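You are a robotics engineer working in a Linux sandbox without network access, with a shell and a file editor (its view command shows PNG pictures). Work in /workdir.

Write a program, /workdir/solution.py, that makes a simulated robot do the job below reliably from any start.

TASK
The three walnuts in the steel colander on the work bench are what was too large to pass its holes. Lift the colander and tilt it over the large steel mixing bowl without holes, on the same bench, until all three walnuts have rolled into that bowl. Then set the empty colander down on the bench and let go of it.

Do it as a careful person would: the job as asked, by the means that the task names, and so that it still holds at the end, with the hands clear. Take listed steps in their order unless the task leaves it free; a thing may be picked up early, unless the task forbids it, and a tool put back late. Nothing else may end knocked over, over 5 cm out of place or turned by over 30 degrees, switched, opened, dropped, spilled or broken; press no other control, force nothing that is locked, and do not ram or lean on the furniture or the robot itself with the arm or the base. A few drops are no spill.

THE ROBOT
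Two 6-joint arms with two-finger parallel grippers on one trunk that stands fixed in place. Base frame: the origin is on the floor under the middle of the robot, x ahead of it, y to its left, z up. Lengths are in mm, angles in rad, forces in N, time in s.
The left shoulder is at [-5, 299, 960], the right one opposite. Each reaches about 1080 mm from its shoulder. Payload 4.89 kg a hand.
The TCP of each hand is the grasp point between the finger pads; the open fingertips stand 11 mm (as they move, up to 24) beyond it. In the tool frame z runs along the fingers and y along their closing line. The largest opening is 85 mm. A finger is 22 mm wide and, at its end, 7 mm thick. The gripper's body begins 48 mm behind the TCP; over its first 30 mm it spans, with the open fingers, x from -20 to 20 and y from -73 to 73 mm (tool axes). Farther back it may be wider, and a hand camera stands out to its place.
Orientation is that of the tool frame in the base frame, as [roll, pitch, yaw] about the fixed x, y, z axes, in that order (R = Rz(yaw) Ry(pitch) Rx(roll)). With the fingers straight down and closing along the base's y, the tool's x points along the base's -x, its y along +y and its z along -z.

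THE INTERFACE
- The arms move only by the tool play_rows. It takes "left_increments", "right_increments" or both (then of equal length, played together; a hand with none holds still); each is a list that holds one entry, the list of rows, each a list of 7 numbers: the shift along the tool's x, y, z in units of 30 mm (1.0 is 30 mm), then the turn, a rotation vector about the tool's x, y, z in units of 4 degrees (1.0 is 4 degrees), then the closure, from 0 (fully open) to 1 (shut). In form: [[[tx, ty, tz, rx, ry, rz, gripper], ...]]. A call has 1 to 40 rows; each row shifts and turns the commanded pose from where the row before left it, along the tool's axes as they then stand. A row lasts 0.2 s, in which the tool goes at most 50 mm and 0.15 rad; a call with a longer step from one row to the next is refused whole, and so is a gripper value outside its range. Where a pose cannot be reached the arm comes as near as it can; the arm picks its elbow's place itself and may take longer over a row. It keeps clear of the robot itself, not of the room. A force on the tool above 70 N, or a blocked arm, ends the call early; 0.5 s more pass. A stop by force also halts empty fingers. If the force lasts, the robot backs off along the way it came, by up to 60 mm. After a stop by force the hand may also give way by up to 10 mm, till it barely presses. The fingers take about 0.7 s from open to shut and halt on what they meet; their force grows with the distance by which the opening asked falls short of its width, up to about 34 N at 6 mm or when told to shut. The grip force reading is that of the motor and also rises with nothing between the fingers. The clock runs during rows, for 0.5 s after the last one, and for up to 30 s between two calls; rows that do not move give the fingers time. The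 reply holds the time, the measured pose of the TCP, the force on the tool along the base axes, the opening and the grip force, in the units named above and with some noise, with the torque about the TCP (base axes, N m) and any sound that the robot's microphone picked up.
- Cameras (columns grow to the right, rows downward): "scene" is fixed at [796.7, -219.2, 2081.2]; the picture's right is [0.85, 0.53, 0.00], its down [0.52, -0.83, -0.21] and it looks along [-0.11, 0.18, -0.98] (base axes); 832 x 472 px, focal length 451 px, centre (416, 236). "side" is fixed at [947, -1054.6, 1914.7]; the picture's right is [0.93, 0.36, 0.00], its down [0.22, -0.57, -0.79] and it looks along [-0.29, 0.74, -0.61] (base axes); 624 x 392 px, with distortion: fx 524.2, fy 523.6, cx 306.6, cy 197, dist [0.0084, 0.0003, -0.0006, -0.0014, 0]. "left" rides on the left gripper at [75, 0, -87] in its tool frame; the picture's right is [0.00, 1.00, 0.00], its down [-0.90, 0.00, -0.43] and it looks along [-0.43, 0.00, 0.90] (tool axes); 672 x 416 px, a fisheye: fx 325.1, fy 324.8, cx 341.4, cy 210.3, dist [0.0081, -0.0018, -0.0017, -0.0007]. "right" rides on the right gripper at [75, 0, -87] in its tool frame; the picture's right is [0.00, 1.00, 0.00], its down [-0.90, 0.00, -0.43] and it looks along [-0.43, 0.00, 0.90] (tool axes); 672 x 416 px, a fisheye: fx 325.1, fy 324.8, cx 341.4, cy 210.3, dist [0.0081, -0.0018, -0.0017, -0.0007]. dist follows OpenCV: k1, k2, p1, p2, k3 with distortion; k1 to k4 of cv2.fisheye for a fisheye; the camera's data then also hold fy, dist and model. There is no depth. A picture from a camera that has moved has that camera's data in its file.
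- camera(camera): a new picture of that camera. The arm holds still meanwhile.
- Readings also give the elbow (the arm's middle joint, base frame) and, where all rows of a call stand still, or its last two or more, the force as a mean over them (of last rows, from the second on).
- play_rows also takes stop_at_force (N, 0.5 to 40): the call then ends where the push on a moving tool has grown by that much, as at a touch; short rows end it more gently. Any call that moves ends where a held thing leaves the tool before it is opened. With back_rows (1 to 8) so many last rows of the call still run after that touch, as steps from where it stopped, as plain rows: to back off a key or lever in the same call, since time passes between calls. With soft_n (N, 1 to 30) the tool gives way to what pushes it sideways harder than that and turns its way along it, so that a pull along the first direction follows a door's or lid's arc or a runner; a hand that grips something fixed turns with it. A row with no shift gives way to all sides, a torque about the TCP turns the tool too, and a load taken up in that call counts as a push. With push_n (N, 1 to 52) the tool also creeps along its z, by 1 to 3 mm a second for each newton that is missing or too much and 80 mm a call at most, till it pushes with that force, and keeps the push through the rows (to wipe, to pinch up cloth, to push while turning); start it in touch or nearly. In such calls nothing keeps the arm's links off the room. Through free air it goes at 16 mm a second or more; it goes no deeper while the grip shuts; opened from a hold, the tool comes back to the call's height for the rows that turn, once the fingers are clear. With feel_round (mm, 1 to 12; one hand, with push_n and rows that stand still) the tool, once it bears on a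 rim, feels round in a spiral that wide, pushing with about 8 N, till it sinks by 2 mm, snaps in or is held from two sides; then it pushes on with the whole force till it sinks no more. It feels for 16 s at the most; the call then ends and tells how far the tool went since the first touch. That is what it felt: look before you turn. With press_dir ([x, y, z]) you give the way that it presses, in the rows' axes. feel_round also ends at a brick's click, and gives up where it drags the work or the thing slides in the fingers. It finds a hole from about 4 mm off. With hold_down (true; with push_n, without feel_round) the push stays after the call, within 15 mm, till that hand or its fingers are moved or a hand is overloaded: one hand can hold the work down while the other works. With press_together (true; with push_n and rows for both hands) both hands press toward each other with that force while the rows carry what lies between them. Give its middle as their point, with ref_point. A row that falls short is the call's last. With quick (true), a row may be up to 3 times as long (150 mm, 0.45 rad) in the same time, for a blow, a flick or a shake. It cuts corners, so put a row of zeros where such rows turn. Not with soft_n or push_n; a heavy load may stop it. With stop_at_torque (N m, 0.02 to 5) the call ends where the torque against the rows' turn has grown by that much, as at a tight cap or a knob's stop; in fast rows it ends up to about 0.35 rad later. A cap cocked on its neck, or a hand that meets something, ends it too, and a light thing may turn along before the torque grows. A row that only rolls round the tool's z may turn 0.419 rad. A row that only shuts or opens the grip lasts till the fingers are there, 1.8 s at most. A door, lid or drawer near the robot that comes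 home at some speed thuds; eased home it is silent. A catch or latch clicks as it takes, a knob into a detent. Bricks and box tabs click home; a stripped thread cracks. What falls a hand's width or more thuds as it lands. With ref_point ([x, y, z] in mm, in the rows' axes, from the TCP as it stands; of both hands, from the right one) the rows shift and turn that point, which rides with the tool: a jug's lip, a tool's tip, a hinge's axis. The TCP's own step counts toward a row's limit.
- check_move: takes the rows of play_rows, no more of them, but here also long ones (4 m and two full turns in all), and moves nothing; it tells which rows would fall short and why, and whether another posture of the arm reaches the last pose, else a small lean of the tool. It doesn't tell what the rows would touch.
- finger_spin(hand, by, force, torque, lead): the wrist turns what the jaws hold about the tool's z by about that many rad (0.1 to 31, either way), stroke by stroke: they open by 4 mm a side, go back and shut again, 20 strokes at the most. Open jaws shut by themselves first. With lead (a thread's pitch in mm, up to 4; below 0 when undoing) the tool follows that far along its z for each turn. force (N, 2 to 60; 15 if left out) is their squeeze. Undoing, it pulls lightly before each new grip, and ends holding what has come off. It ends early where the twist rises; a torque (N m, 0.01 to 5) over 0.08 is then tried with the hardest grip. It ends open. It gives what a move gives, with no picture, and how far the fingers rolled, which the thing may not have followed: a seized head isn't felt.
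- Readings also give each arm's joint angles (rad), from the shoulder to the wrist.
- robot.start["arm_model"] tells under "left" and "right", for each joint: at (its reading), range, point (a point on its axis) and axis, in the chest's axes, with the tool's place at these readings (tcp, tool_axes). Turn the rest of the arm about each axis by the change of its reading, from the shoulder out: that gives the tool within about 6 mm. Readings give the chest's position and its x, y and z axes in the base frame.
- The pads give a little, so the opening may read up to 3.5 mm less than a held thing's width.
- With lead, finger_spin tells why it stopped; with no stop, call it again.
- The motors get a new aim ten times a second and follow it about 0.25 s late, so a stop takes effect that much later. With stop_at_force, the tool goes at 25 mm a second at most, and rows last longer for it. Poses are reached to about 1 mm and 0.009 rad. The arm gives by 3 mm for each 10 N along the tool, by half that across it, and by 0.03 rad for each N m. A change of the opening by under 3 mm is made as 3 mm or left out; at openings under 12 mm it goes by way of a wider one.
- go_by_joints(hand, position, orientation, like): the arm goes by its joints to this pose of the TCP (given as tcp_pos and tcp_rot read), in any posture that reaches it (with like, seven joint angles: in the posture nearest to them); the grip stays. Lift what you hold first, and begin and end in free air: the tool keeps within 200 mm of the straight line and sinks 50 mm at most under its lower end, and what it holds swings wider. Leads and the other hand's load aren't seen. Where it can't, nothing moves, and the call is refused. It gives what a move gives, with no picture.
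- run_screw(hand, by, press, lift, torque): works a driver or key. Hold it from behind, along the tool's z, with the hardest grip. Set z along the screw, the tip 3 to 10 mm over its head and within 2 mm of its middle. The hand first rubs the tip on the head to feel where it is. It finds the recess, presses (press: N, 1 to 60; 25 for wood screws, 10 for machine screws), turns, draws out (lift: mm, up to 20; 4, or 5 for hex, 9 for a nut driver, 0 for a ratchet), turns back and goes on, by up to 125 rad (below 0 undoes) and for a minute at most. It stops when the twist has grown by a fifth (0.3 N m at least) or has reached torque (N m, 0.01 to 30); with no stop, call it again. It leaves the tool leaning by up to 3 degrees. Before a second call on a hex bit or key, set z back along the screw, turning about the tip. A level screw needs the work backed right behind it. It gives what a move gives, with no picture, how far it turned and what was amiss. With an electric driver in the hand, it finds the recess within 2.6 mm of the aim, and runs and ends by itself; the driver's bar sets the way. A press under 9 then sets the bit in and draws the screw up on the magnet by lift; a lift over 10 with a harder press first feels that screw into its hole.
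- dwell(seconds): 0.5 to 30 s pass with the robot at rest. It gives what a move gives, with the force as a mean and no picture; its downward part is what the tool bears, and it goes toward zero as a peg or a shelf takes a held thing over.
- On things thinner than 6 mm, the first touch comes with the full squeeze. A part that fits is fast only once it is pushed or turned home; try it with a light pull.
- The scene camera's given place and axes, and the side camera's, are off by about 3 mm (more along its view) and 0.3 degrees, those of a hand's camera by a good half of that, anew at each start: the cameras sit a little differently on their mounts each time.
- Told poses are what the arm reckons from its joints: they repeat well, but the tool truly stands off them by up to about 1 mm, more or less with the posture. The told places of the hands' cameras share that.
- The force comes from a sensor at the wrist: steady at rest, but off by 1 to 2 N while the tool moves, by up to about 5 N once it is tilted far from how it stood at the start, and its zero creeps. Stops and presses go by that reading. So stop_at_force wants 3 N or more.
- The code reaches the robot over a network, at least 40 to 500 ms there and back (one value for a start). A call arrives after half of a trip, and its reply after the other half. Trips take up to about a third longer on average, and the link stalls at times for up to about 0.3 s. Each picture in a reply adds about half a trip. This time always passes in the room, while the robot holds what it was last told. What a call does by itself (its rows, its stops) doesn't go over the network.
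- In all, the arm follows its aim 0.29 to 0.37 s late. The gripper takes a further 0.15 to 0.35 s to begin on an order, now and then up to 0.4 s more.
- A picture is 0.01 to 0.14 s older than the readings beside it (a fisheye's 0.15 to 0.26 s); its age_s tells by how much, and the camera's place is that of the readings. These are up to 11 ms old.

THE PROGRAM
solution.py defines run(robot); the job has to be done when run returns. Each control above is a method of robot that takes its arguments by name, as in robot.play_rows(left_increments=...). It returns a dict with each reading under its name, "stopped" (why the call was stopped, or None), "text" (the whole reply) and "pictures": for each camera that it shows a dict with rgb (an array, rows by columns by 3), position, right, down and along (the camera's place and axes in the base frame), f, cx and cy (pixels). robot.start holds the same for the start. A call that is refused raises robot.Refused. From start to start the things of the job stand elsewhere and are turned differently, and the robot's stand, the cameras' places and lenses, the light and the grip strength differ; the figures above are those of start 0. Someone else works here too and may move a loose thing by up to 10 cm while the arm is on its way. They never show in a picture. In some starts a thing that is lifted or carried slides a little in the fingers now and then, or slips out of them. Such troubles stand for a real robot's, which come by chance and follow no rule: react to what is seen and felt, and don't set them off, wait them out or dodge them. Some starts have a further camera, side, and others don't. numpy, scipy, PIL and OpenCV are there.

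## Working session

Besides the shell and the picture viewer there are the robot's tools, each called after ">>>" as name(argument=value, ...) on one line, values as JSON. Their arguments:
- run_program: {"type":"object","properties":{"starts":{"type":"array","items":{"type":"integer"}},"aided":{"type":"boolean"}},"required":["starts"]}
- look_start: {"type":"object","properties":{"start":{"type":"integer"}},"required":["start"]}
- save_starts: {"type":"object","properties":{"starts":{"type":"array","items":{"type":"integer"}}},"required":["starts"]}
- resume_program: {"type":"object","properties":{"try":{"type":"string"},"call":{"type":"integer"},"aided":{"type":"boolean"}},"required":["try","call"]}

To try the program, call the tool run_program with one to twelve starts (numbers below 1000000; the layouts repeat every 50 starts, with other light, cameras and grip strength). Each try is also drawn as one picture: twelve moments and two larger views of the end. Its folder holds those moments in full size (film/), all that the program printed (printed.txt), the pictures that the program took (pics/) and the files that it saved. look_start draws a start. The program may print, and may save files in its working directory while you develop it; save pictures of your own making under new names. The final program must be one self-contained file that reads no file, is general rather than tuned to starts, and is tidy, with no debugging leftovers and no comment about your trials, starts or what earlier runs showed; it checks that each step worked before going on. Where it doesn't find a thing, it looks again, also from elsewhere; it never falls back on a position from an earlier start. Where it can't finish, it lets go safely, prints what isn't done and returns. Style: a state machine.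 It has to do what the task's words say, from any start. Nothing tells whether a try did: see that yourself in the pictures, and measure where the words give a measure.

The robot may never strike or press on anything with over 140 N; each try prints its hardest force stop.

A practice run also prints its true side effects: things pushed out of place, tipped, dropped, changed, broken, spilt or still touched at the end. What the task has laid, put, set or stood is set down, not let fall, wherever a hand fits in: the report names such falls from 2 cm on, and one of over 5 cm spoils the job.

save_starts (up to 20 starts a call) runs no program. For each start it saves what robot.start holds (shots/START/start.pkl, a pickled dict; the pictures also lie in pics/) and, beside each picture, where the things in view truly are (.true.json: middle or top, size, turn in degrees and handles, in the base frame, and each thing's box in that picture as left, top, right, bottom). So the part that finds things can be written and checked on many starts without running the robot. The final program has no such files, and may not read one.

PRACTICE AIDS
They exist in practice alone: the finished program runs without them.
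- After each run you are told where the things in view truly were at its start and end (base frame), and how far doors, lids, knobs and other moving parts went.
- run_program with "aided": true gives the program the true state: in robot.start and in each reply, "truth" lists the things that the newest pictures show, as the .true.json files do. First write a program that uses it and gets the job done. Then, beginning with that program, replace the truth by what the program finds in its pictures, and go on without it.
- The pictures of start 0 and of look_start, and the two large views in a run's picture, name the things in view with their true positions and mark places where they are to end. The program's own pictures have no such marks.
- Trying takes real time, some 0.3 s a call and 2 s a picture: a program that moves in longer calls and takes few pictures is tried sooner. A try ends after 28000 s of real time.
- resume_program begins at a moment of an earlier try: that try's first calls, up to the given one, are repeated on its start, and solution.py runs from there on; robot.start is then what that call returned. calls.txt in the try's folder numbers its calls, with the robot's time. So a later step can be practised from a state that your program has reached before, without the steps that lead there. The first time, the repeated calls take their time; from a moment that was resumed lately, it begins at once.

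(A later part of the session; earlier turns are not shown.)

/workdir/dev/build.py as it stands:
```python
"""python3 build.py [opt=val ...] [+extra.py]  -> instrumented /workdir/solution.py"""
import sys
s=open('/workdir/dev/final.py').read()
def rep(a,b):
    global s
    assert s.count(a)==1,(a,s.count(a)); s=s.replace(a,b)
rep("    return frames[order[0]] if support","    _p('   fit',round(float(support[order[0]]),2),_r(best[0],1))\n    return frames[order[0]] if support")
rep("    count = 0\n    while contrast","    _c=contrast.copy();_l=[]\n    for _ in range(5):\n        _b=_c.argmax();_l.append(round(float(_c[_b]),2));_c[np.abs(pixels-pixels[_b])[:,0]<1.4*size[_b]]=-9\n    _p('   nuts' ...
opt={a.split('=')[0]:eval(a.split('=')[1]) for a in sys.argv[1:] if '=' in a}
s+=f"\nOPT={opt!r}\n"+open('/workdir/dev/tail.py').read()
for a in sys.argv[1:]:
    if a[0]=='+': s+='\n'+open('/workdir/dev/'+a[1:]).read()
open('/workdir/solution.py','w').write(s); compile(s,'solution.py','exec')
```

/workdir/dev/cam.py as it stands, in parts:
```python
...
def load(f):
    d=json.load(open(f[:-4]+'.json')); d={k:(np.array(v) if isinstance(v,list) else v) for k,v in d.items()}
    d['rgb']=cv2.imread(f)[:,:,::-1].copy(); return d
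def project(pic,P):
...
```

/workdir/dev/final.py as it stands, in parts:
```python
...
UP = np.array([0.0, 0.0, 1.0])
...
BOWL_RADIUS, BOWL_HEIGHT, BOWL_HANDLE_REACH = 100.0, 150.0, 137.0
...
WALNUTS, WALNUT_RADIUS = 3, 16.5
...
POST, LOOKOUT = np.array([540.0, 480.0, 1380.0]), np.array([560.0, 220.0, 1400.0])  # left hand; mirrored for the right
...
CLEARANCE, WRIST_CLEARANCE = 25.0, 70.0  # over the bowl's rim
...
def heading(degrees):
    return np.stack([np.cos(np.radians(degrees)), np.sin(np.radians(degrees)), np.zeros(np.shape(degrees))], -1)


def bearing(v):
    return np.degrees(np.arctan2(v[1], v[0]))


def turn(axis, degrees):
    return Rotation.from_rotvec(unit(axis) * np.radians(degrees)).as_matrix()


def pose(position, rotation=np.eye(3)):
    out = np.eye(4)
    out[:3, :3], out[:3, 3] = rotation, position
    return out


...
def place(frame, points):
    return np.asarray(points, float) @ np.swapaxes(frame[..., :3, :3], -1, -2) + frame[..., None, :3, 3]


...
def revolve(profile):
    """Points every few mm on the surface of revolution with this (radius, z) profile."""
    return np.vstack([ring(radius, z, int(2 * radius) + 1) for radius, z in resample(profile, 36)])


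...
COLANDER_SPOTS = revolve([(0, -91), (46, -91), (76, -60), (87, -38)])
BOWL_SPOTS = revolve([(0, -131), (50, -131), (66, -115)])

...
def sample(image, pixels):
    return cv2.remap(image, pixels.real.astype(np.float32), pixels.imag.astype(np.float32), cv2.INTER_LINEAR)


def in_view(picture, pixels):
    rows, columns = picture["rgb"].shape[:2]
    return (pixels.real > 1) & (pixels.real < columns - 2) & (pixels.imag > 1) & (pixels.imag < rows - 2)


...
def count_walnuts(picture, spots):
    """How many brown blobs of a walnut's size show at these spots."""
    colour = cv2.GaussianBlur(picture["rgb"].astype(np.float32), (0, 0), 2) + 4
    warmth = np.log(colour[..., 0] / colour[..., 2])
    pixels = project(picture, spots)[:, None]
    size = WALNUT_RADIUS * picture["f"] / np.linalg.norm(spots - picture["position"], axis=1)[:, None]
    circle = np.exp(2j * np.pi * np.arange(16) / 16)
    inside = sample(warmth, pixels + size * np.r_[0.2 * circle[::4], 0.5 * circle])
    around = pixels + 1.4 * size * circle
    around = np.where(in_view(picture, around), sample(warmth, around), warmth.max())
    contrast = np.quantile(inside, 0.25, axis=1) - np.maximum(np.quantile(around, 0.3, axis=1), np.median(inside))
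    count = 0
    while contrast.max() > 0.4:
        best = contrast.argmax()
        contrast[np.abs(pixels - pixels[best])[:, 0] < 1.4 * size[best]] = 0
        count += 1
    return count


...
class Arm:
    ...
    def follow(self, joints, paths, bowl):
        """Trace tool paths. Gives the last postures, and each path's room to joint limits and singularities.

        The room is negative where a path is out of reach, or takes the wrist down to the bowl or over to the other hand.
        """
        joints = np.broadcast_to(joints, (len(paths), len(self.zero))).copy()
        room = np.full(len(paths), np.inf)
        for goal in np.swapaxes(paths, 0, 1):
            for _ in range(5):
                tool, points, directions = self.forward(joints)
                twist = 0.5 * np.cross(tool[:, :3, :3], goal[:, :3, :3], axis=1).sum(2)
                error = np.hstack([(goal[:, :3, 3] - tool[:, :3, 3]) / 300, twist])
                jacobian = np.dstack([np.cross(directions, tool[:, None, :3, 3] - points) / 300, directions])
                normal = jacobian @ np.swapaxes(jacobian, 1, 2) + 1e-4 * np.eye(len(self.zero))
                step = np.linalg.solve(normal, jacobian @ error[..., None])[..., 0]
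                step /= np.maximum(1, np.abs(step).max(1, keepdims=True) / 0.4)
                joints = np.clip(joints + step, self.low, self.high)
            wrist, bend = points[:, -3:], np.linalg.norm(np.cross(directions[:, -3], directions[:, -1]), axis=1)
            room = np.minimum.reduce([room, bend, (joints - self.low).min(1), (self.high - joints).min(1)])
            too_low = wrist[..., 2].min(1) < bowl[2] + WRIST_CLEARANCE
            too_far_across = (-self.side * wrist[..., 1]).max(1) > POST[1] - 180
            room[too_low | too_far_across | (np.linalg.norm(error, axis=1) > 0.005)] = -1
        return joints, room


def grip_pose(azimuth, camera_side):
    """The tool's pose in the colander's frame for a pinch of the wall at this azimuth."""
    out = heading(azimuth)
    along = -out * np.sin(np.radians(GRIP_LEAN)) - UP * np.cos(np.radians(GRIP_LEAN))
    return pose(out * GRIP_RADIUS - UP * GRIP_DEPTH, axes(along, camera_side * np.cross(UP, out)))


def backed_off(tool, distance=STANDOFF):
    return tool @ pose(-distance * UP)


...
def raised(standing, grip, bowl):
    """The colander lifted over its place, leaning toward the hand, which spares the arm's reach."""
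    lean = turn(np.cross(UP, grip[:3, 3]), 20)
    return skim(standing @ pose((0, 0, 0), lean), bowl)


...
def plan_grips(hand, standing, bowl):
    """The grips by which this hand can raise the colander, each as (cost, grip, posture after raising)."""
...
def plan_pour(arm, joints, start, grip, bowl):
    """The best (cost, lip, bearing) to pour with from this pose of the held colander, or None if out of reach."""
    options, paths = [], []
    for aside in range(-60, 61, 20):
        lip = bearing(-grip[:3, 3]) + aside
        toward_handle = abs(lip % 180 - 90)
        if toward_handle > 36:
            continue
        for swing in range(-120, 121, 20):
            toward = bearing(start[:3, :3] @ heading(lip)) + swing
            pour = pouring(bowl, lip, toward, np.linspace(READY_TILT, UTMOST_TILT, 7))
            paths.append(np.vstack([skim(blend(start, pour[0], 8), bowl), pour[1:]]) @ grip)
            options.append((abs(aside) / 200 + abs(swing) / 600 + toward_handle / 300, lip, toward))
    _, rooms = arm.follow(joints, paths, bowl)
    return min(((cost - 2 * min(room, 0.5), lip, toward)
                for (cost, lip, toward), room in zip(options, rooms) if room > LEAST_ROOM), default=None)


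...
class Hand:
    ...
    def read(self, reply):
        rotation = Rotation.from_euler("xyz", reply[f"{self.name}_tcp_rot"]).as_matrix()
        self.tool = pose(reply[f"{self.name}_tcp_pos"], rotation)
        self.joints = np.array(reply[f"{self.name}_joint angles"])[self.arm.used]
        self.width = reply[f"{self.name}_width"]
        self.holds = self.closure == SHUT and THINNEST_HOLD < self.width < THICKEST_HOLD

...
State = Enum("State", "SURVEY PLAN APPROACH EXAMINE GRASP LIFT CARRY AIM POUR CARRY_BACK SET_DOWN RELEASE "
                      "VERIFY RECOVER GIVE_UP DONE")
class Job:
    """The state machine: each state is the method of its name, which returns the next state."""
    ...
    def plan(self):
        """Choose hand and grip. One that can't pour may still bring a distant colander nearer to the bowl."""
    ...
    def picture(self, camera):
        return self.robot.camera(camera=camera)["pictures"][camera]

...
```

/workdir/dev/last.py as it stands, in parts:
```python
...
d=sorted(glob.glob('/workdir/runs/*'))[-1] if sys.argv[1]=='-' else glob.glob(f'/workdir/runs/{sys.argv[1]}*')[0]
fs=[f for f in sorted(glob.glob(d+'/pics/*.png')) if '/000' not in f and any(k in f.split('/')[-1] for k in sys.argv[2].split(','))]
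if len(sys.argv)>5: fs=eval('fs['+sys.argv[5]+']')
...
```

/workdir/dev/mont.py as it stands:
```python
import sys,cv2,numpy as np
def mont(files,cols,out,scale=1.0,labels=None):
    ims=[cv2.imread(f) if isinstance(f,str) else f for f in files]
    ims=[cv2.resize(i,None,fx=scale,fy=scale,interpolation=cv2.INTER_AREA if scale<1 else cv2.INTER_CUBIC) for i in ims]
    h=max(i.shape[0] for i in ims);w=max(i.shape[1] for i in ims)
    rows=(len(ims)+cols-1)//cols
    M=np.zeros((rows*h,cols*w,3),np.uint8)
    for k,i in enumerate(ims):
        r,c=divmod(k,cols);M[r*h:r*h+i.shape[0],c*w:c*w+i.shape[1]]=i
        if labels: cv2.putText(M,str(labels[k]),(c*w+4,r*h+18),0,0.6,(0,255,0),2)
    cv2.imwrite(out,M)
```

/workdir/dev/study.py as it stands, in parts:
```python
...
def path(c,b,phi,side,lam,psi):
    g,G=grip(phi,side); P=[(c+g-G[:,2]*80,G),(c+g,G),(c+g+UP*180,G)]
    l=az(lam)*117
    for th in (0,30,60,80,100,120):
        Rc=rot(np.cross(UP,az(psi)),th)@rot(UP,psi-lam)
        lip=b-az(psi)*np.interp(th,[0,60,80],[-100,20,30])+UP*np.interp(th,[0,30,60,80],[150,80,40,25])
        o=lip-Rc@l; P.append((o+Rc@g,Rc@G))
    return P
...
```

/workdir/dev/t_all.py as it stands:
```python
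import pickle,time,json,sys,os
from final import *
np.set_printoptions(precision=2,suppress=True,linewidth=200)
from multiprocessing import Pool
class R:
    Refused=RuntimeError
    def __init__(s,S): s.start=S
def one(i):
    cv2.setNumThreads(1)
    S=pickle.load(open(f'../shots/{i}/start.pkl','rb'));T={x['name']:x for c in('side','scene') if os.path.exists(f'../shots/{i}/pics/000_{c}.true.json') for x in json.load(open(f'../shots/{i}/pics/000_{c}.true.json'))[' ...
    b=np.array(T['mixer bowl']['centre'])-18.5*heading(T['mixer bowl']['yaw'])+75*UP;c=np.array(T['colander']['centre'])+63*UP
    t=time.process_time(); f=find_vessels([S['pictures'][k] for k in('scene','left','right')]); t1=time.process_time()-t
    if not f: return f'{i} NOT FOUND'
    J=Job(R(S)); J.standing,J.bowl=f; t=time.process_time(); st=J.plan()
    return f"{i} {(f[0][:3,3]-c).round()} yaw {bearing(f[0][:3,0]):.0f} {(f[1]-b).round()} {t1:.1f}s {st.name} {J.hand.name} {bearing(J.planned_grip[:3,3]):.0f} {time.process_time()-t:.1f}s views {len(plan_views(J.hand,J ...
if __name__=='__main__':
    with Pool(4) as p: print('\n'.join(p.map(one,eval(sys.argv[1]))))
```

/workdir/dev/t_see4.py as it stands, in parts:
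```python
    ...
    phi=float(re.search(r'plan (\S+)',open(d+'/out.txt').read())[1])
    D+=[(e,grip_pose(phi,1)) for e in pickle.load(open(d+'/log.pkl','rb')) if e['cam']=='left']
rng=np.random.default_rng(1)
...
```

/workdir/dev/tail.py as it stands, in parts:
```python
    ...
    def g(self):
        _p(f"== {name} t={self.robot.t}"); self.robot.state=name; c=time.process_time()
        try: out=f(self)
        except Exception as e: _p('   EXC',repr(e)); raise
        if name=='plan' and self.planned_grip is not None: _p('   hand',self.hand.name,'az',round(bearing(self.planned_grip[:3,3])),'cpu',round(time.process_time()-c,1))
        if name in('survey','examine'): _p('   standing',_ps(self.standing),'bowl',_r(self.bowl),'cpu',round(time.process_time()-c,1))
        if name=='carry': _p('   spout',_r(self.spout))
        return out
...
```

```bash
cd /workdir/dev; cat > summ.py <<'EOF'
import sys,glob,re,numpy as np
NORMAL='survey plan approach examine grasp lift carry aim pour carry_back set_down release examine verify'
for d in sorted(glob.glob(f'/workdir/runs/{sys.argv[1]}*'),key=lambda d:(d.split('_start')[0],int(re.search(r'start(\d+)',d)[1]))):
    t=open(d+'/out.txt').read(); st=' '.join(re.findall(r'== (\w+)',t))
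    fits=[float(x) for x in re.findall(r'fit (\S+)',t)]
    rest=t[t.find('== plan'):]
    rims=[(float(a),float(b)) for a,b in re.findall(r'\] (\S+)/(\S+)',rest)]
    w=min(rims,key=lambda r:r[0]/max(r[1],.01)) if rims else None
    held=[(np.linalg.norm(eval(a)),np.linalg.norm(eval(b)),float(c)) for a,b,c in re.findall(r'held \w+ (\[.*?\]) (\[.*?\]) w (\S+)',t)]
    nuts=[eval(x) for x in re.findall(r'nuts (\[.*\])',t)]
    print(d.split('/')[-1],re.findall(r'hand (\w)\w+ az (\S+)',t),re.findall(r'spout (.*)',t),'fit',min(fits,default=None),'rim',w,'held',np.round(np.max(held,0),1).tolist() if held else None,'nuts',[n[0] for n in nuts[:-1]],nuts[-1][2:4] if nuts else None,'' if st==NORMAL else '\n      '+st,*re.findall(r'EXC.*',t))
EOF
python3 summ.py 012
```

```text
012_start10 [('l', '110')] ['[-110.0, -153.0]'] fit 0.28 rim (0.72, 0.36) held [5.9, 2.4, 4.4] nuts [0.13, 0.13] [0.86, 0.46] 
012_start11 [('l', '150')] ['[-70.0, -152.0]'] fit 0.23 rim (0.64, 0.3) held [3.5, 1.8, 4.0] nuts [0.09, 0.14] [0.8, 0.33] 
012_start12 [('l', '130')] ['[-70.0, -170.0]'] fit 0.24 rim (0.84, 0.35) held [2.8, 2.2, 4.3] nuts [0.1, 0.1] [0.76, 0.62] 
012_start13 [('l', '130')] ['[-90.0, -152.0]'] fit 0.24 rim (0.65, 0.35) held [2.6, 1.7, 4.4] nuts [0.11, 0.08] [0.75, 0.38] 
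012_start14 [('l', '110')] ['[-90.0, -151.0]'] fit 0.22 rim (0.67, 0.37) held [3.6, 4.1, 4.4] nuts [0.17, 0.16] [0.81, 0.48] 
012_start15 [('l', '130')] ['[-90.0, -152.0]'] fit 0.2 rim (0.76, 0.36) held [5.7, 3.7, 4.8] nuts [0.14, 0.09] [0.68, 0.22] 
012_start16 [('l', '110')] ['[-90.0, -171.0]'] fit 0.24 rim (0.72, 0.39) held [2.3, 1.4, 4.4] nuts [0.18, 0.1] [0.87, 0.28] 
012_start17 [('l', '150')] ['[-70.0, -151.0]'] fit 0.25 rim (0.88, 0.35) held [2.6, 1.5, 4.8] nuts [0.11, 0.09] [0.82, 0.1] 
012_start18 [('l', '110')] ['[-90.0, -150.0]'] fit 0.23 rim (0.72, 0.29) held [3.1, 2.9, 4.8] nuts [0.14, 0.14, 0.94, 0.75] [0.69, 0.4] 
012_start19 [('l', '130')] ['[-90.0, -151.0]'] fit 0.26 rim (0.92, 0.35) held [2.0, 1.7, 4.6] nuts [0.22, 0.11] [0.77, 0.5] 
012_start20 [('l', '-150')] ['[70.0, 52.0]'] fit 0.19 rim (0.7, 0.32) held [3.5, 3.4, 4.5] nuts [0.23, 0.11] [0.77, 0.35] 
012_start21 [('l', '110')] ['[-90.0, -170.0]'] fit 0.2 rim (0.72, 0.35) held [3.6, 4.1, 4.0] nuts [0.14, 0.12] [0.47, 0.44] 
```

```bash
cd /workdir/dev; grep -A22 '== verify' ../runs/012_start18/out.txt | cut -c1-120; grep nuts ../runs/012_start21/out.txt; python3 - <<'EOF'
import glob
from mont import *
fs=sorted(glob.glob('../runs/012_start18/pics/*left.png'))[-3:]+[sorted(glob.glob(f'../runs/012_start{k}/pics/*left.png'))[-1] for k in (21,12,17)]
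mont(fs,3,'m1.png',0.8,[f[8:19]+f[-13:-9] for f in fs])
EOF
```

```text
== verify t=76.3
   left t=79.8 at [672.0, -15.0, 1157.0] err [0.5, 0.0] F [0.1, -0.4, 0.0] T [0.05, -0.02, -0.01] w 42.8  
   left t=82.5 at [699.0, 295.0, 1173.0] err [1.0, 0.2] F [-0.3, -0.2, 0.0] T [0.04, -0.07, 0.0] w 42.8  
   rim R100 [719.0, 293.0, 1064.0] 1.50/0.37
   nuts [0.94, 0.78, 0.37, 0.28, 0.2]
   left t=87.0 at [704.0, 279.0, 1174.0] err [0.5, 0.5] F [-0.6, -0.2, -0.3] T [0.03, -0.08, 0.0] w 42.8  
   rim R100 [719.0, 291.0, 1064.0] 1.51/0.35
   nuts [0.75, 0.65, 0.33, 0.31, 0.25]
   left t=93.2 at [709.0, 308.0, 1174.0] err [0.4, 0.4] F [-0.1, -0.4, 0.6] T [0.1, -0.05, 0.01] w 42.8  
   rim R100 [721.0, 295.0, 1064.0] 1.61/0.36
   nuts [1.05, 0.75, 0.69, 0.4, 0.29]
   left t=97.9 at [539.0, 480.0, 1380.0] err [0.8, 0.2] F [-0.2, -0.1, -0.3] T [-0.01, -0.06, -0.01] w 42.8  
   nuts [0.14, 0.13, 0.11, 0.1, 0.09]
   nuts [0.12, 0.07, 0.07, 0.05, 0.05]
   nuts [0.92, 0.77, 0.47, 0.44, 0.21]
```

View /workdir/dev/m1.png

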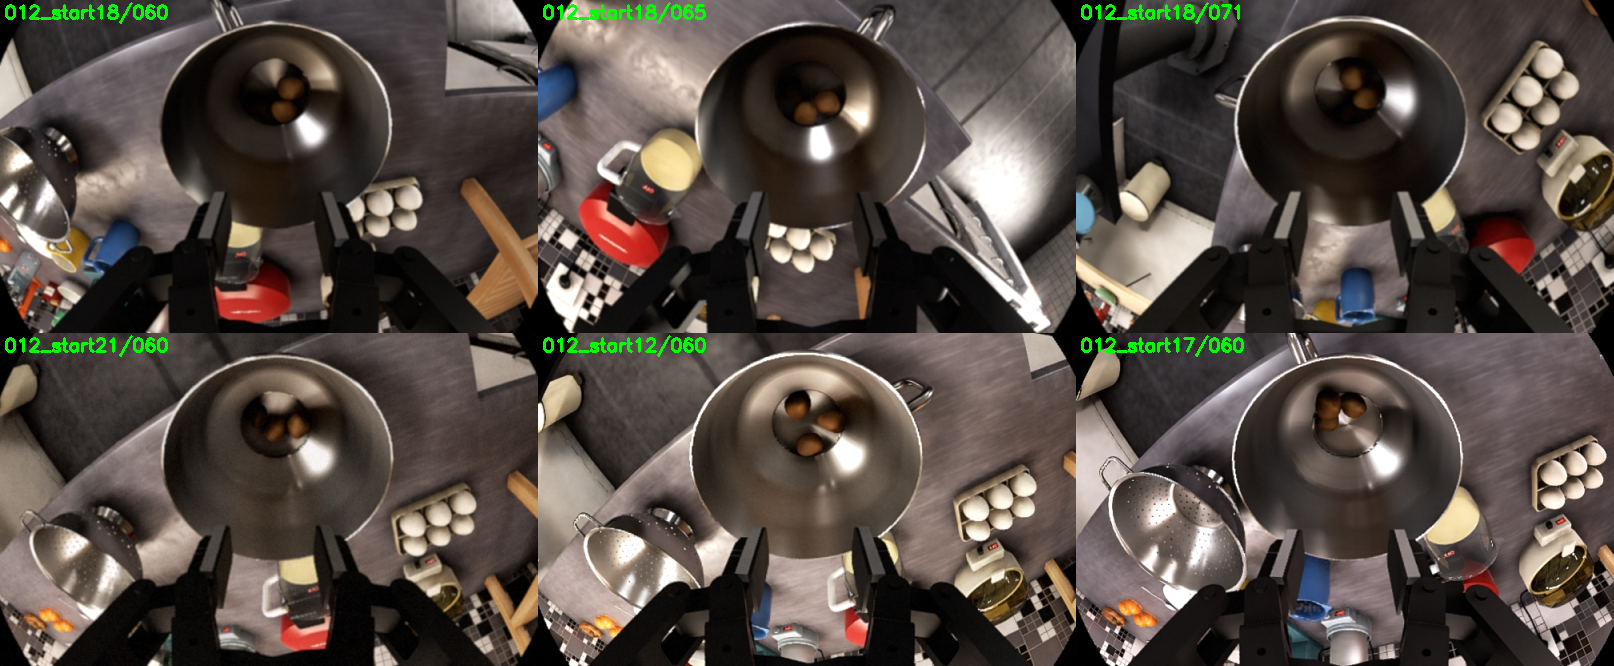

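View /workdir/runs/012_start20/film.png

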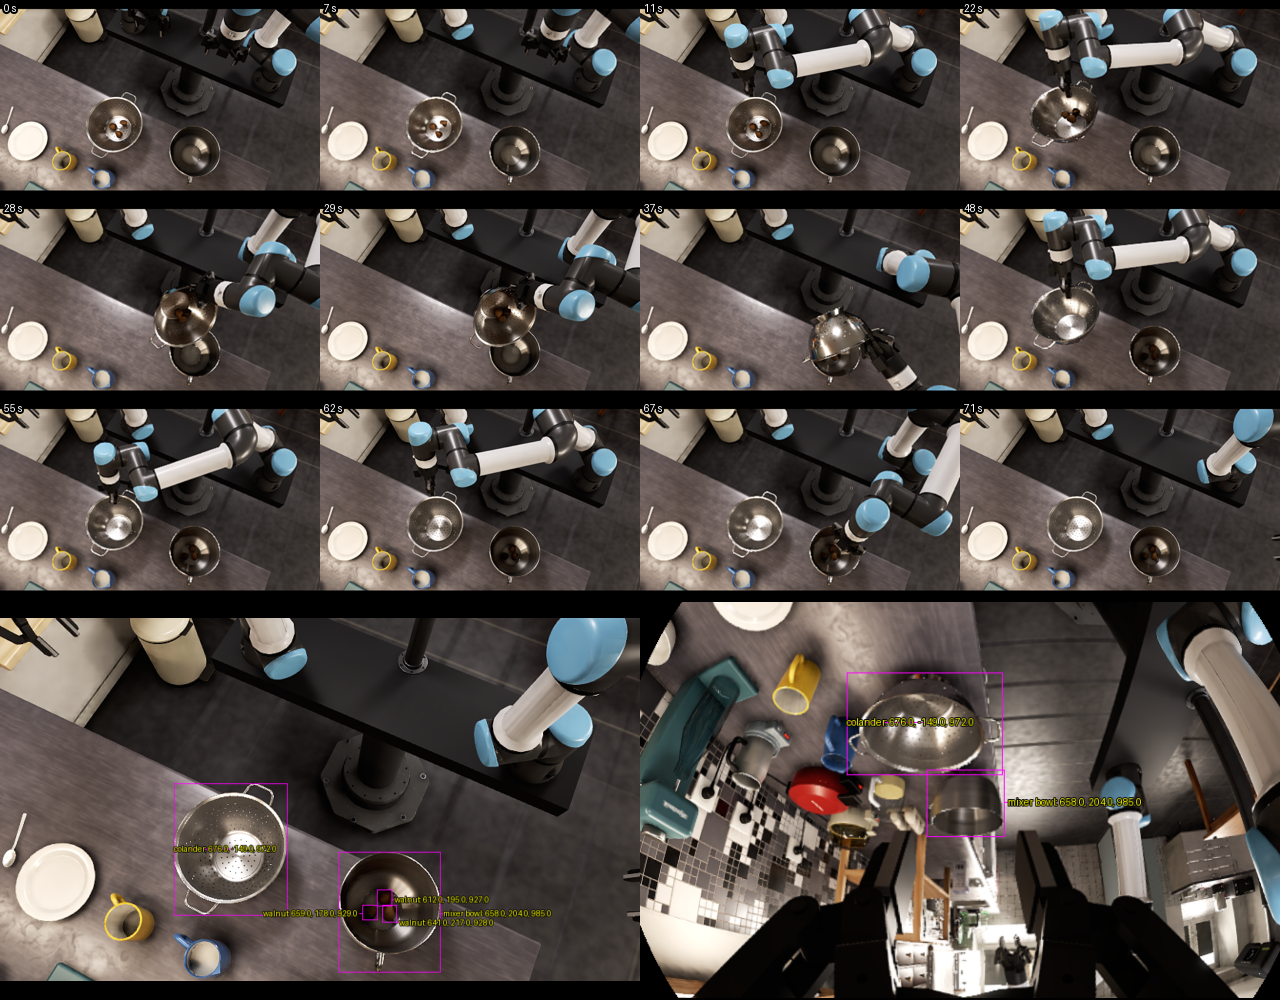

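```bash
cd /workdir/dev; python3 - <<'EOF'
from cam import *
import numpy as np
def ray(p,u,v):
    d=p['right']*(u-p['cx'])/p['f']+p['down']*(v-p['cy'])/p.get('fy',p['f'])+p['along']; return d/np.linalg.norm(d)
def onz(p,u,v,z):
    d=ray(p,u,v); return (p['position']+d*(z-p['position'][2])/d[2]).round()
sc=load('../start0/pics/000_scene.png'); sd=load('../start0/pics/000_side.png')
print('leg foot',onz(sc,626,140,910),onz(sd,494,168,910))
print('bench corner',onz(sc,500,104,910),onz(sc,551,128,910),onz(sc,622,8,910))
print('sign',onz(sd,483,108,910))
P=onz(sc,626,140,910)
for z in range(910,1700,100): print(z,np.round(project(sc,[P[0],P[1],z])),np.round(project(sd,[P[0],P[1],z])))
EOF
python3 - <<'EOF'
import glob,sys
sys.path.insert(0,'/workdir/dev')
from mont import *
fs=[sorted(glob.glob(f'/workdir/runs/012_start{k}/pics/*side.png'))[j] for k,j in ((20,4),(18,3),(10,3))]+[sorted(glob.glob(f'/workdir/runs/012_start{k}/pics/*right.png'))[j] for k,j in ((20,4),(18,3),(10,3))]
mont(fs,3,'/workdir/dev/m1.png',0.85,[f[14:25] for f in fs])
EOF
```

```text
leg foot [1011.  535.  910.] [1003.  540.  910.]
bench corner [660. 443. 910.] [818. 455. 910.] [811. 907. 910.]
sign [919. 965. 910.]
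910 [626. 140.] [496. 169.]
1010 [644. 124.] [503. 144.]
1110 [665. 104.] [510. 117.]
1210 [690.  81.] [518.  87.]
1310 [721.  53.] [527.  56.]
1410 [760.  17.] [536.  21.]
1510 [810. -29.] [546. -16.]
1610 [878. -91.] [557. -57.]
```

View /workdir/dev/m1.png

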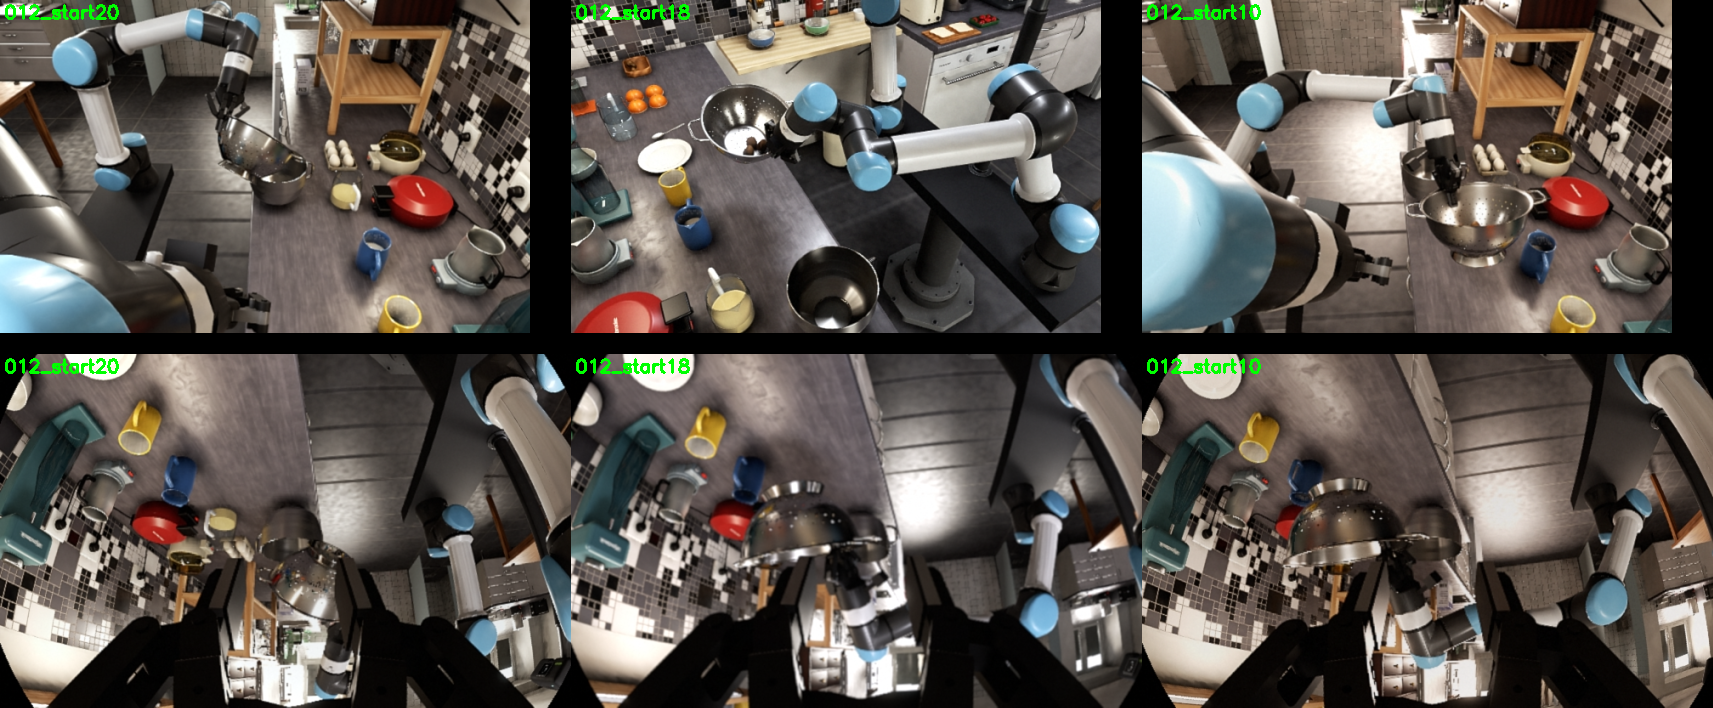

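```bash
cd /workdir/dev; ls ../runs/012_start18 ../runs/012_start18/pics | head -14; python3 - <<'EOF'
s=open('final.py').read()
s=s.replace('''            too_low = wrist[..., 2].min(1) < bowl[2] + WRIST_CLEARANCE
            too_far_across = (-self.side * wrist[..., 1]).max(1) > POST[1] - 180
            room[too_low | too_far_across | (np.linalg.norm(error, axis=1) > 0.005)] = -1
''','''            astray = ((wrist[..., 0] > bowl[0] + BOWL_RADIUS + CLEARANCE)  # toward what stands at the back of the bench
                      | (-self.side * wrist[..., 1] > POST[1] - 180)  # toward the other hand
                      | (wrist[..., 2] < bowl[2] + WRIST_CLEARANCE))
            room[astray.any(1) | (np.linalg.norm(error, axis=1) > 0.005)] = -1
''').replace("The room is negative where a path is out of reach, or takes the wrist down to the bowl or over to the other hand.","The room is negative where a path is out of reach or takes the wrist out of the space known to be free.")
open('final.py','w').write(s)
EOF
cat > t_cov.py <<'EOF'
import pickle,time,json,sys,os,io,contextlib
from final import *
from t_all import R
from multiprocessing import Pool
def one(k):
    rng=np.random.default_rng(k); i=k%40
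    S=pickle.load(open(f'../shots/{i}/start.pkl','rb'));T={x['name']:x for c in('side','scene') for x in json.load(open(f'../shots/{i}/pics/000_{c}.true.json'))['things']}
    b0=np.array(T['mixer bowl']['centre'])-18.5*heading(T['mixer bowl']['yaw'])+75*UP;c0=np.array(T['colander']['centre'])+63*UP
    while True:
        d=heading(rng.uniform(0,360))*rng.uniform(60,100)*(k>=40); who=rng.integers(2)
        b,c=b0+d*who,c0+d*(1-who); yaw=rng.uniform(-20,20)*(1-who)*(k>=40)
        if k<40 or min(b[0],c[0])>c0[0]-55 and np.linalg.norm((b-c)[:2])>225 and c[0]<c0[0]+50: break
    J=Job(R(S)); J.standing,J.bowl=pose(c,turn(UP,yaw)),b
    with contextlib.redirect_stdout(io.StringIO()): st=J.plan()
    if st is State.GIVE_UP: return ('NONE',k,c[:2].round().tolist(),b[:2].round().tolist())
    post=[g[2] for g in plan_grips(J.hand,J.standing,b) if np.allclose(g[1],J.planned_grip)][0]
    p=plan_pour(J.hand.arm,post,raised(J.standing,J.planned_grip,b),J.planned_grip,b)
    return (f"{J.hand.name} {bearing(J.planned_grip[:3,3]):.0f} side{np.sign(np.cross(J.planned_grip[:3,3],J.planned_grip[:3,0])[2]):.0f} "+('FETCH' if p is None else f"tw{round(p[2]%360/40)*40}"),k,c[:2].round().tolist(),b[:2].round().tolist())
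if __name__=='__main__':
    with Pool(2) as p: o=p.map(one,range(int(sys.argv[1])))
    for key,n in sorted(Counter(x[0] for x in o).items()): print(key,n,sum(x[1]<40 for x in o if x[0]==key),[x[1:] for x in o if x[0]==key][:7 if key=='NONE' else 2])
EOF
time python3 t_cov.py 400
```

```text
../runs/012_start18:
calls.txt
film
film.png
log.pkl
out.txt
pics
printed.txt
solution.py

../runs/012_start18/pics:
000_left.json
000_left.png
000_right.json
NONE 1 0 [(126, [780.0, -200.0], [869.0, 76.0])]
left -130 side-1 tw120 2 0 [(209, [762.0, -69.0], [746.0, 170.0]), (322, [652.0, -76.0], [684.0, 165.0])]
left -130 side-1 tw80 4 0 [(67, [641.0, -100.0], [639.0, 216.0]), (94, [736.0, -59.0], [683.0, 228.0])]
left -150 side-1 tw120 6 0 [(59, [756.0, -189.0], [705.0, 81.0]), (83, [705.0, -94.0], [676.0, 157.0])]
left -150 side-1 tw40 5 0 [(202, [636.0, -86.0], [684.0, 165.0]), (252, [692.0, -189.0], [633.0, 94.0])]
left -150 side-1 tw80 2 0 [(63, [751.0, -86.0], [723.0, 221.0]), (387, [634.0, -91.0], [639.0, 216.0])]
left -150 side1 tw80 1 0 [(303, [747.0, -75.0], [723.0, 221.0])]
left 110 side1 tw200 125 17 [(4, [730.0, -250.0], [685.0, 197.0]), (5, [730.0, -200.0], [702.0, 148.0])]
left 110 side1 tw240 6 0 [(88, [780.0, -150.0], [792.0, 381.0]), (112, [730.0, -150.0], [774.0, 372.0])]
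left 130 side1 tw200 163 15 [(0, [780.0, -250.0], [750.0, 115.0]), (2, [680.0, -150.0], [684.0, 165.0])]
left 130 side1 tw240 22 0 [(66, [780.0, -250.0], [868.0, 145.0]), (98, [730.0, -150.0], [808.0, 260.0])]
left 150 side1 tw200 49 8 [(1, [730.0, -150.0], [701.0, 117.0]), (3, [730.0, -150.0], [676.0, 157.0])]
left 150 side1 tw240 2 0 [(46, [780.0, -200.0], [823.0, 37.0]), (197, [780.0, -250.0], [807.0, 3.0])]
left 90 side1 tw200 8 0 [(58, [730.0, -150.0], [686.0, 381.0]), (107, [680.0, -150.0], [650.0, 276.0])]
right -130 side-1 tw160 1 0 [(117, [827.0, -297.0], [748.0, -5.0])]
right 110 side1 FETCH 1 0 [(320, [814.0, -331.0], [750.0, 115.0])]
right 150 side1 tw280 1 0 [(302, [785.0, -338.0], [744.0, 201.0])]
right 90 side1 FETCH 1 0 [(262, [825.0, -320.0], [744.0, 201.0])]
real	1m56.503s
user	3m48.127s
sys	0m0.550s
```

```bash
cd /workdir/dev; cat > t_nut.py <<'EOF'
import glob,re,sys
from final import *
from cam import load
from mont import mont
def det(picture,spots,off,blur=2):
    colour = cv2.GaussianBlur(picture["rgb"].astype(np.float32), (0, 0), blur) + off
    warmth = np.log(colour[..., 0] / colour[..., 2])
    pixels = project(picture, spots)[:, None]
    size = WALNUT_RADIUS * picture["f"] / np.linalg.norm(spots - picture["position"], axis=1)[:, None]
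    circle = np.exp(2j * np.pi * np.arange(16) / 16)
    inside = sample(warmth, pixels + size * np.r_[0.2 * circle[::4], 0.5 * circle])
    around = sample(warmth,pixels + 1.4 * size * circle)
    contrast = np.quantile(inside, 0.25, axis=1) - np.maximum(np.quantile(around, 0.3, axis=1), np.median(around))
    out=[]
    for _ in range(4):
        b=contrast.argmax(); out.append((round(float(contrast[b]),2),pixels[b,0],size[b,0])); contrast[np.abs(pixels - pixels[b])[:, 0] < 1.4 * size[b]] = -9
    return out
L=[]
for d in sorted(glob.glob('../runs/012*')):
    t=open(d+'/out.txt').read(); t=t[t.rfind('== verify'):]
    B=[np.array(eval(x)) for x in re.findall(r'R100 (\[.*?\])',t)]
    for b,f in zip(B,sorted(glob.glob(d+'/pics/*left.png'))[-len(B):]):
        p=load(f); sp=revolve([(0,-129),(42,-129)])+b
        print(d[-2:],*[[x[0] for x in det(p,sp,o)] for o in(4,2,1)])
        c=project(p,b-129*UP); im=(255*(p['rgb'][:,:,::-1]/255)**.5).astype('u1').copy()
        x0,y0=int(c.real)-70,int(c.imag)-70; im=cv2.resize(im[y0:y0+140,x0:x0+140],None,fx=1.6,fy=1.6)
        for s,q,r in det(p,sp,2):
            cv2.putText(im,f'{s*100:.0f}',(int((q.real-x0)*1.6)-9,int((q.imag-y0)*1.6)+4),0,.45,(0,255,0))
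        L.append(im)
mont(L,7,'m1.png')
EOF
python3 t_nut.py
```

```text
10 [0.99, 0.82, 0.77, 0.35] [1.17, 0.9, 0.8, 0.19] [1.29, 0.99, 0.82, 0.3]
11 [0.97, 0.91, 0.7, 0.22] [1.19, 1.02, 0.72, 0.25] [1.35, 1.07, 0.72, 0.51]
12 [0.91, 0.9, 0.66, 0.15] [1.03, 0.93, 0.69, 0.04] [1.12, 0.94, 0.7, 0.13]
13 [0.84, 0.69, 0.68, 0.11] [0.85, 0.77, 0.73, 0.13] [0.87, 0.82, 0.76, 0.2]
14 [0.96, 0.83, 0.72, 0.24] [1.16, 0.93, 0.82, 0.3] [1.32, 1.06, 0.81, 0.25]
15 [1.02, 0.69, 0.67, 0.11] [1.18, 0.71, 0.69, 0.2] [1.26, 0.72, 0.7, 0.25]
16 [0.97, 0.89, 0.72, 0.14] [1.1, 1.07, 0.8, 0.16] [1.26, 1.11, 0.89, 0.19]
17 [1.07, 0.91, 0.89, 0.02] [1.19, 0.99, 0.95, 0.02] [1.29, 1.04, 0.98, 0.02]
18 [0.85, 0.76, 0.35, 0.1] [0.89, 0.75, 0.58, 0.25] [0.91, 0.73, 0.65, 0.2]
18 [0.68, 0.59, 0.26, 0.01] [0.69, 0.58, 0.45, 0.4] [0.66, 0.56, 0.49, 0.44]
18 [0.95, 0.71, 0.32, 0.03] [1.0, 0.71, 0.52, 0.06] [1.02, 0.77, 0.57, 0.38]
19 [0.88, 0.82, 0.75, 0.13] [0.98, 0.92, 0.85, 0.13] [1.06, 1.03, 0.85, 0.16]
20 [1.13, 1.0, 0.65, 0.07] [1.29, 1.16, 0.66, 0.09] [1.38, 1.27, 0.67, 0.18]
21 [0.85, 0.65, 0.39, 0.05] [0.95, 0.65, 0.61, 0.05] [1.01, 0.79, 0.65, 0.08]
```

View /workdir/dev/m1.png

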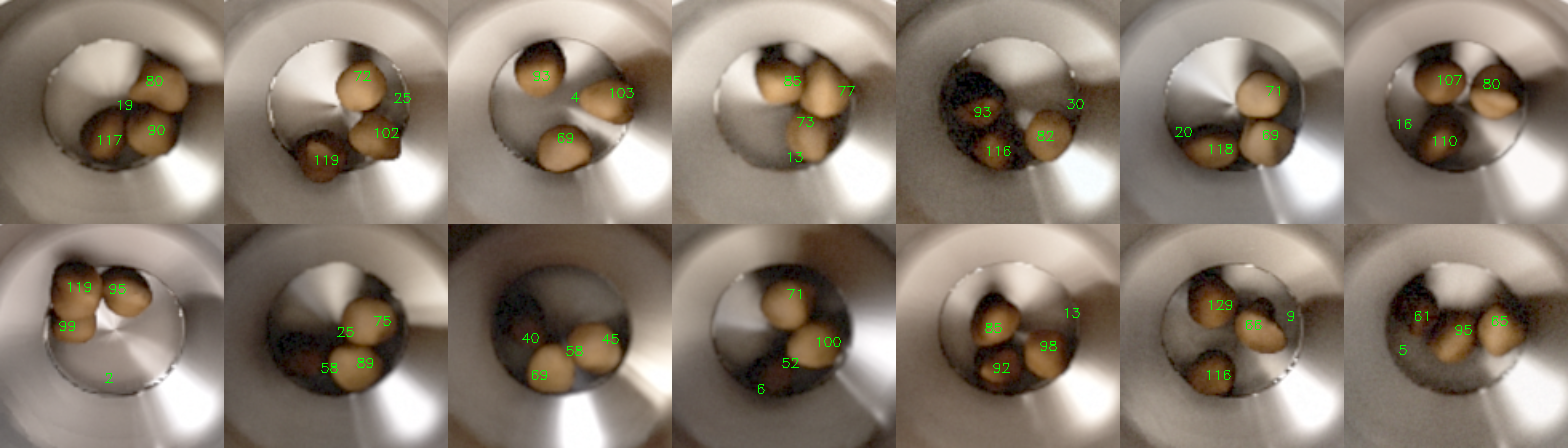

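```bash
cd /workdir/dev; python3 - <<'EOF'
s=open('final.py').read()
def rep(a,b):
    global s
    assert s.count(a)==1,a; s=s.replace(a,b)
rep('(0, 0), 2) + 4\n','(0, 0), 2) + 2\n')
rep('np.median(inside))','np.median(around))')
rep('revolve([(0, -131), (50, -131), (66, -115)])','revolve([(0, -129), (42, -129)])')
rep('''            options.append((abs(aside) / 200 + abs(swing) / 600 + toward_handle / 300, lip, toward))
''','''            away_from_robot = max(heading(toward)[0] + 0.5, 0)
            options.append((abs(aside) / 200 + abs(swing) / 600 + toward_handle / 300 + away_from_robot, lip, toward))
''')
open('final.py','w').write(s)
EOF
python3 build.py; cat > t_nut2.py <<'EOF'
import glob,re,sys,pickle
src=open('t_nut.py').read().split('L=[]')[0].replace("around = sample(warmth,pixels + 1.4 * size * circle)","around=pixels + 1.4 * size * circle; around = np.where(in_view(picture, around), sample(warmth, around), warmth.max())")
exec(src)
for d in sorted(glob.glob(f'../runs/{sys.argv[1]}*')):
    t=open(d+'/out.txt').read(); log=pickle.load(open(d+'/log.pkl','rb')); fs=[f for f in sorted(glob.glob(d+'/pics/*.png')) if '/000' not in f]
    az=float(re.findall(r'az (\S+)',t)[-1]); g=grip_pose(az,1 if az>0 else -1); o=[]
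    for e,f in zip(log,fs):
        if e['cam']!='left' or e['state'] not in('examine','aim','pour'): continue
        T=pose(e['last']['left_tcp_pos'],Rotation.from_euler('xyz',e['last']['left_tcp_rot']).as_matrix())
        if e['state']=='examine': T=backed_off(T,-100)
        r=[x[0] for x in det(load(f),place(T@np.linalg.inv(g),COLANDER_SPOTS),2)]
        o.append(f"{e['state'][0]}{r[:3] if r[0]>.4 else r[0]}")
    print(d[-2:],*o)
EOF
python3 t_nut2.py 012
```

```text
10 e[1.11, 1.09, 0.78] a[1.16, 1.01, 0.74] a[1.17, 1.0, 0.9] p0.16 e0.14
11 e[0.82, 0.81, 0.73] a[1.17, 1.0, 0.85] a[0.96, 0.93, 0.92] p0.14 e0.15
12 e[0.9, 0.8, 0.71] a[1.03, 0.99, 0.85] a[0.99, 0.95, 0.87] p0.14 e0.11
13 e[0.88, 0.77, 0.7] a[1.05, 1.03, 0.77] a[0.9, 0.9, 0.82] p0.12 e0.09
14 e[1.2, 1.02, 0.75] a[1.11, 0.81, 0.76] a[1.23, 1.05, 0.9] p0.18 e0.17
15 e[0.95, 0.82, 0.73] a[0.93, 0.77, 0.6] a[1.0, 0.97, 0.85] p0.15 e0.09
16 e[1.0, 0.98, 0.67] a[1.01, 0.84, 0.76] a[0.96, 0.81, 0.35] p0.2 e0.1
17 e[0.89, 0.87, 0.78] a[1.01, 0.78, 0.73] a[0.97, 0.79, 0.73] p0.12 e0.09
18 e[0.96, 0.94, 0.75] a[1.24, 0.81, 0.68] a[1.16, 1.05, 0.99] p0.16 e0.15
19 e[1.05, 0.91, 0.8] a[1.27, 0.98, 0.65] a[1.25, 0.98, 0.98] p0.26 e0.11
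20 e[1.15, 1.14, 0.97] a[1.1, 1.05, 0.27] a[1.13, 1.02, 0.89] p0.24 e0.09
21 e[1.1, 0.98, 0.69] a[0.93, 0.88, 0.71] a[0.85, 0.85, 0.82] p0.15 e0.14
```

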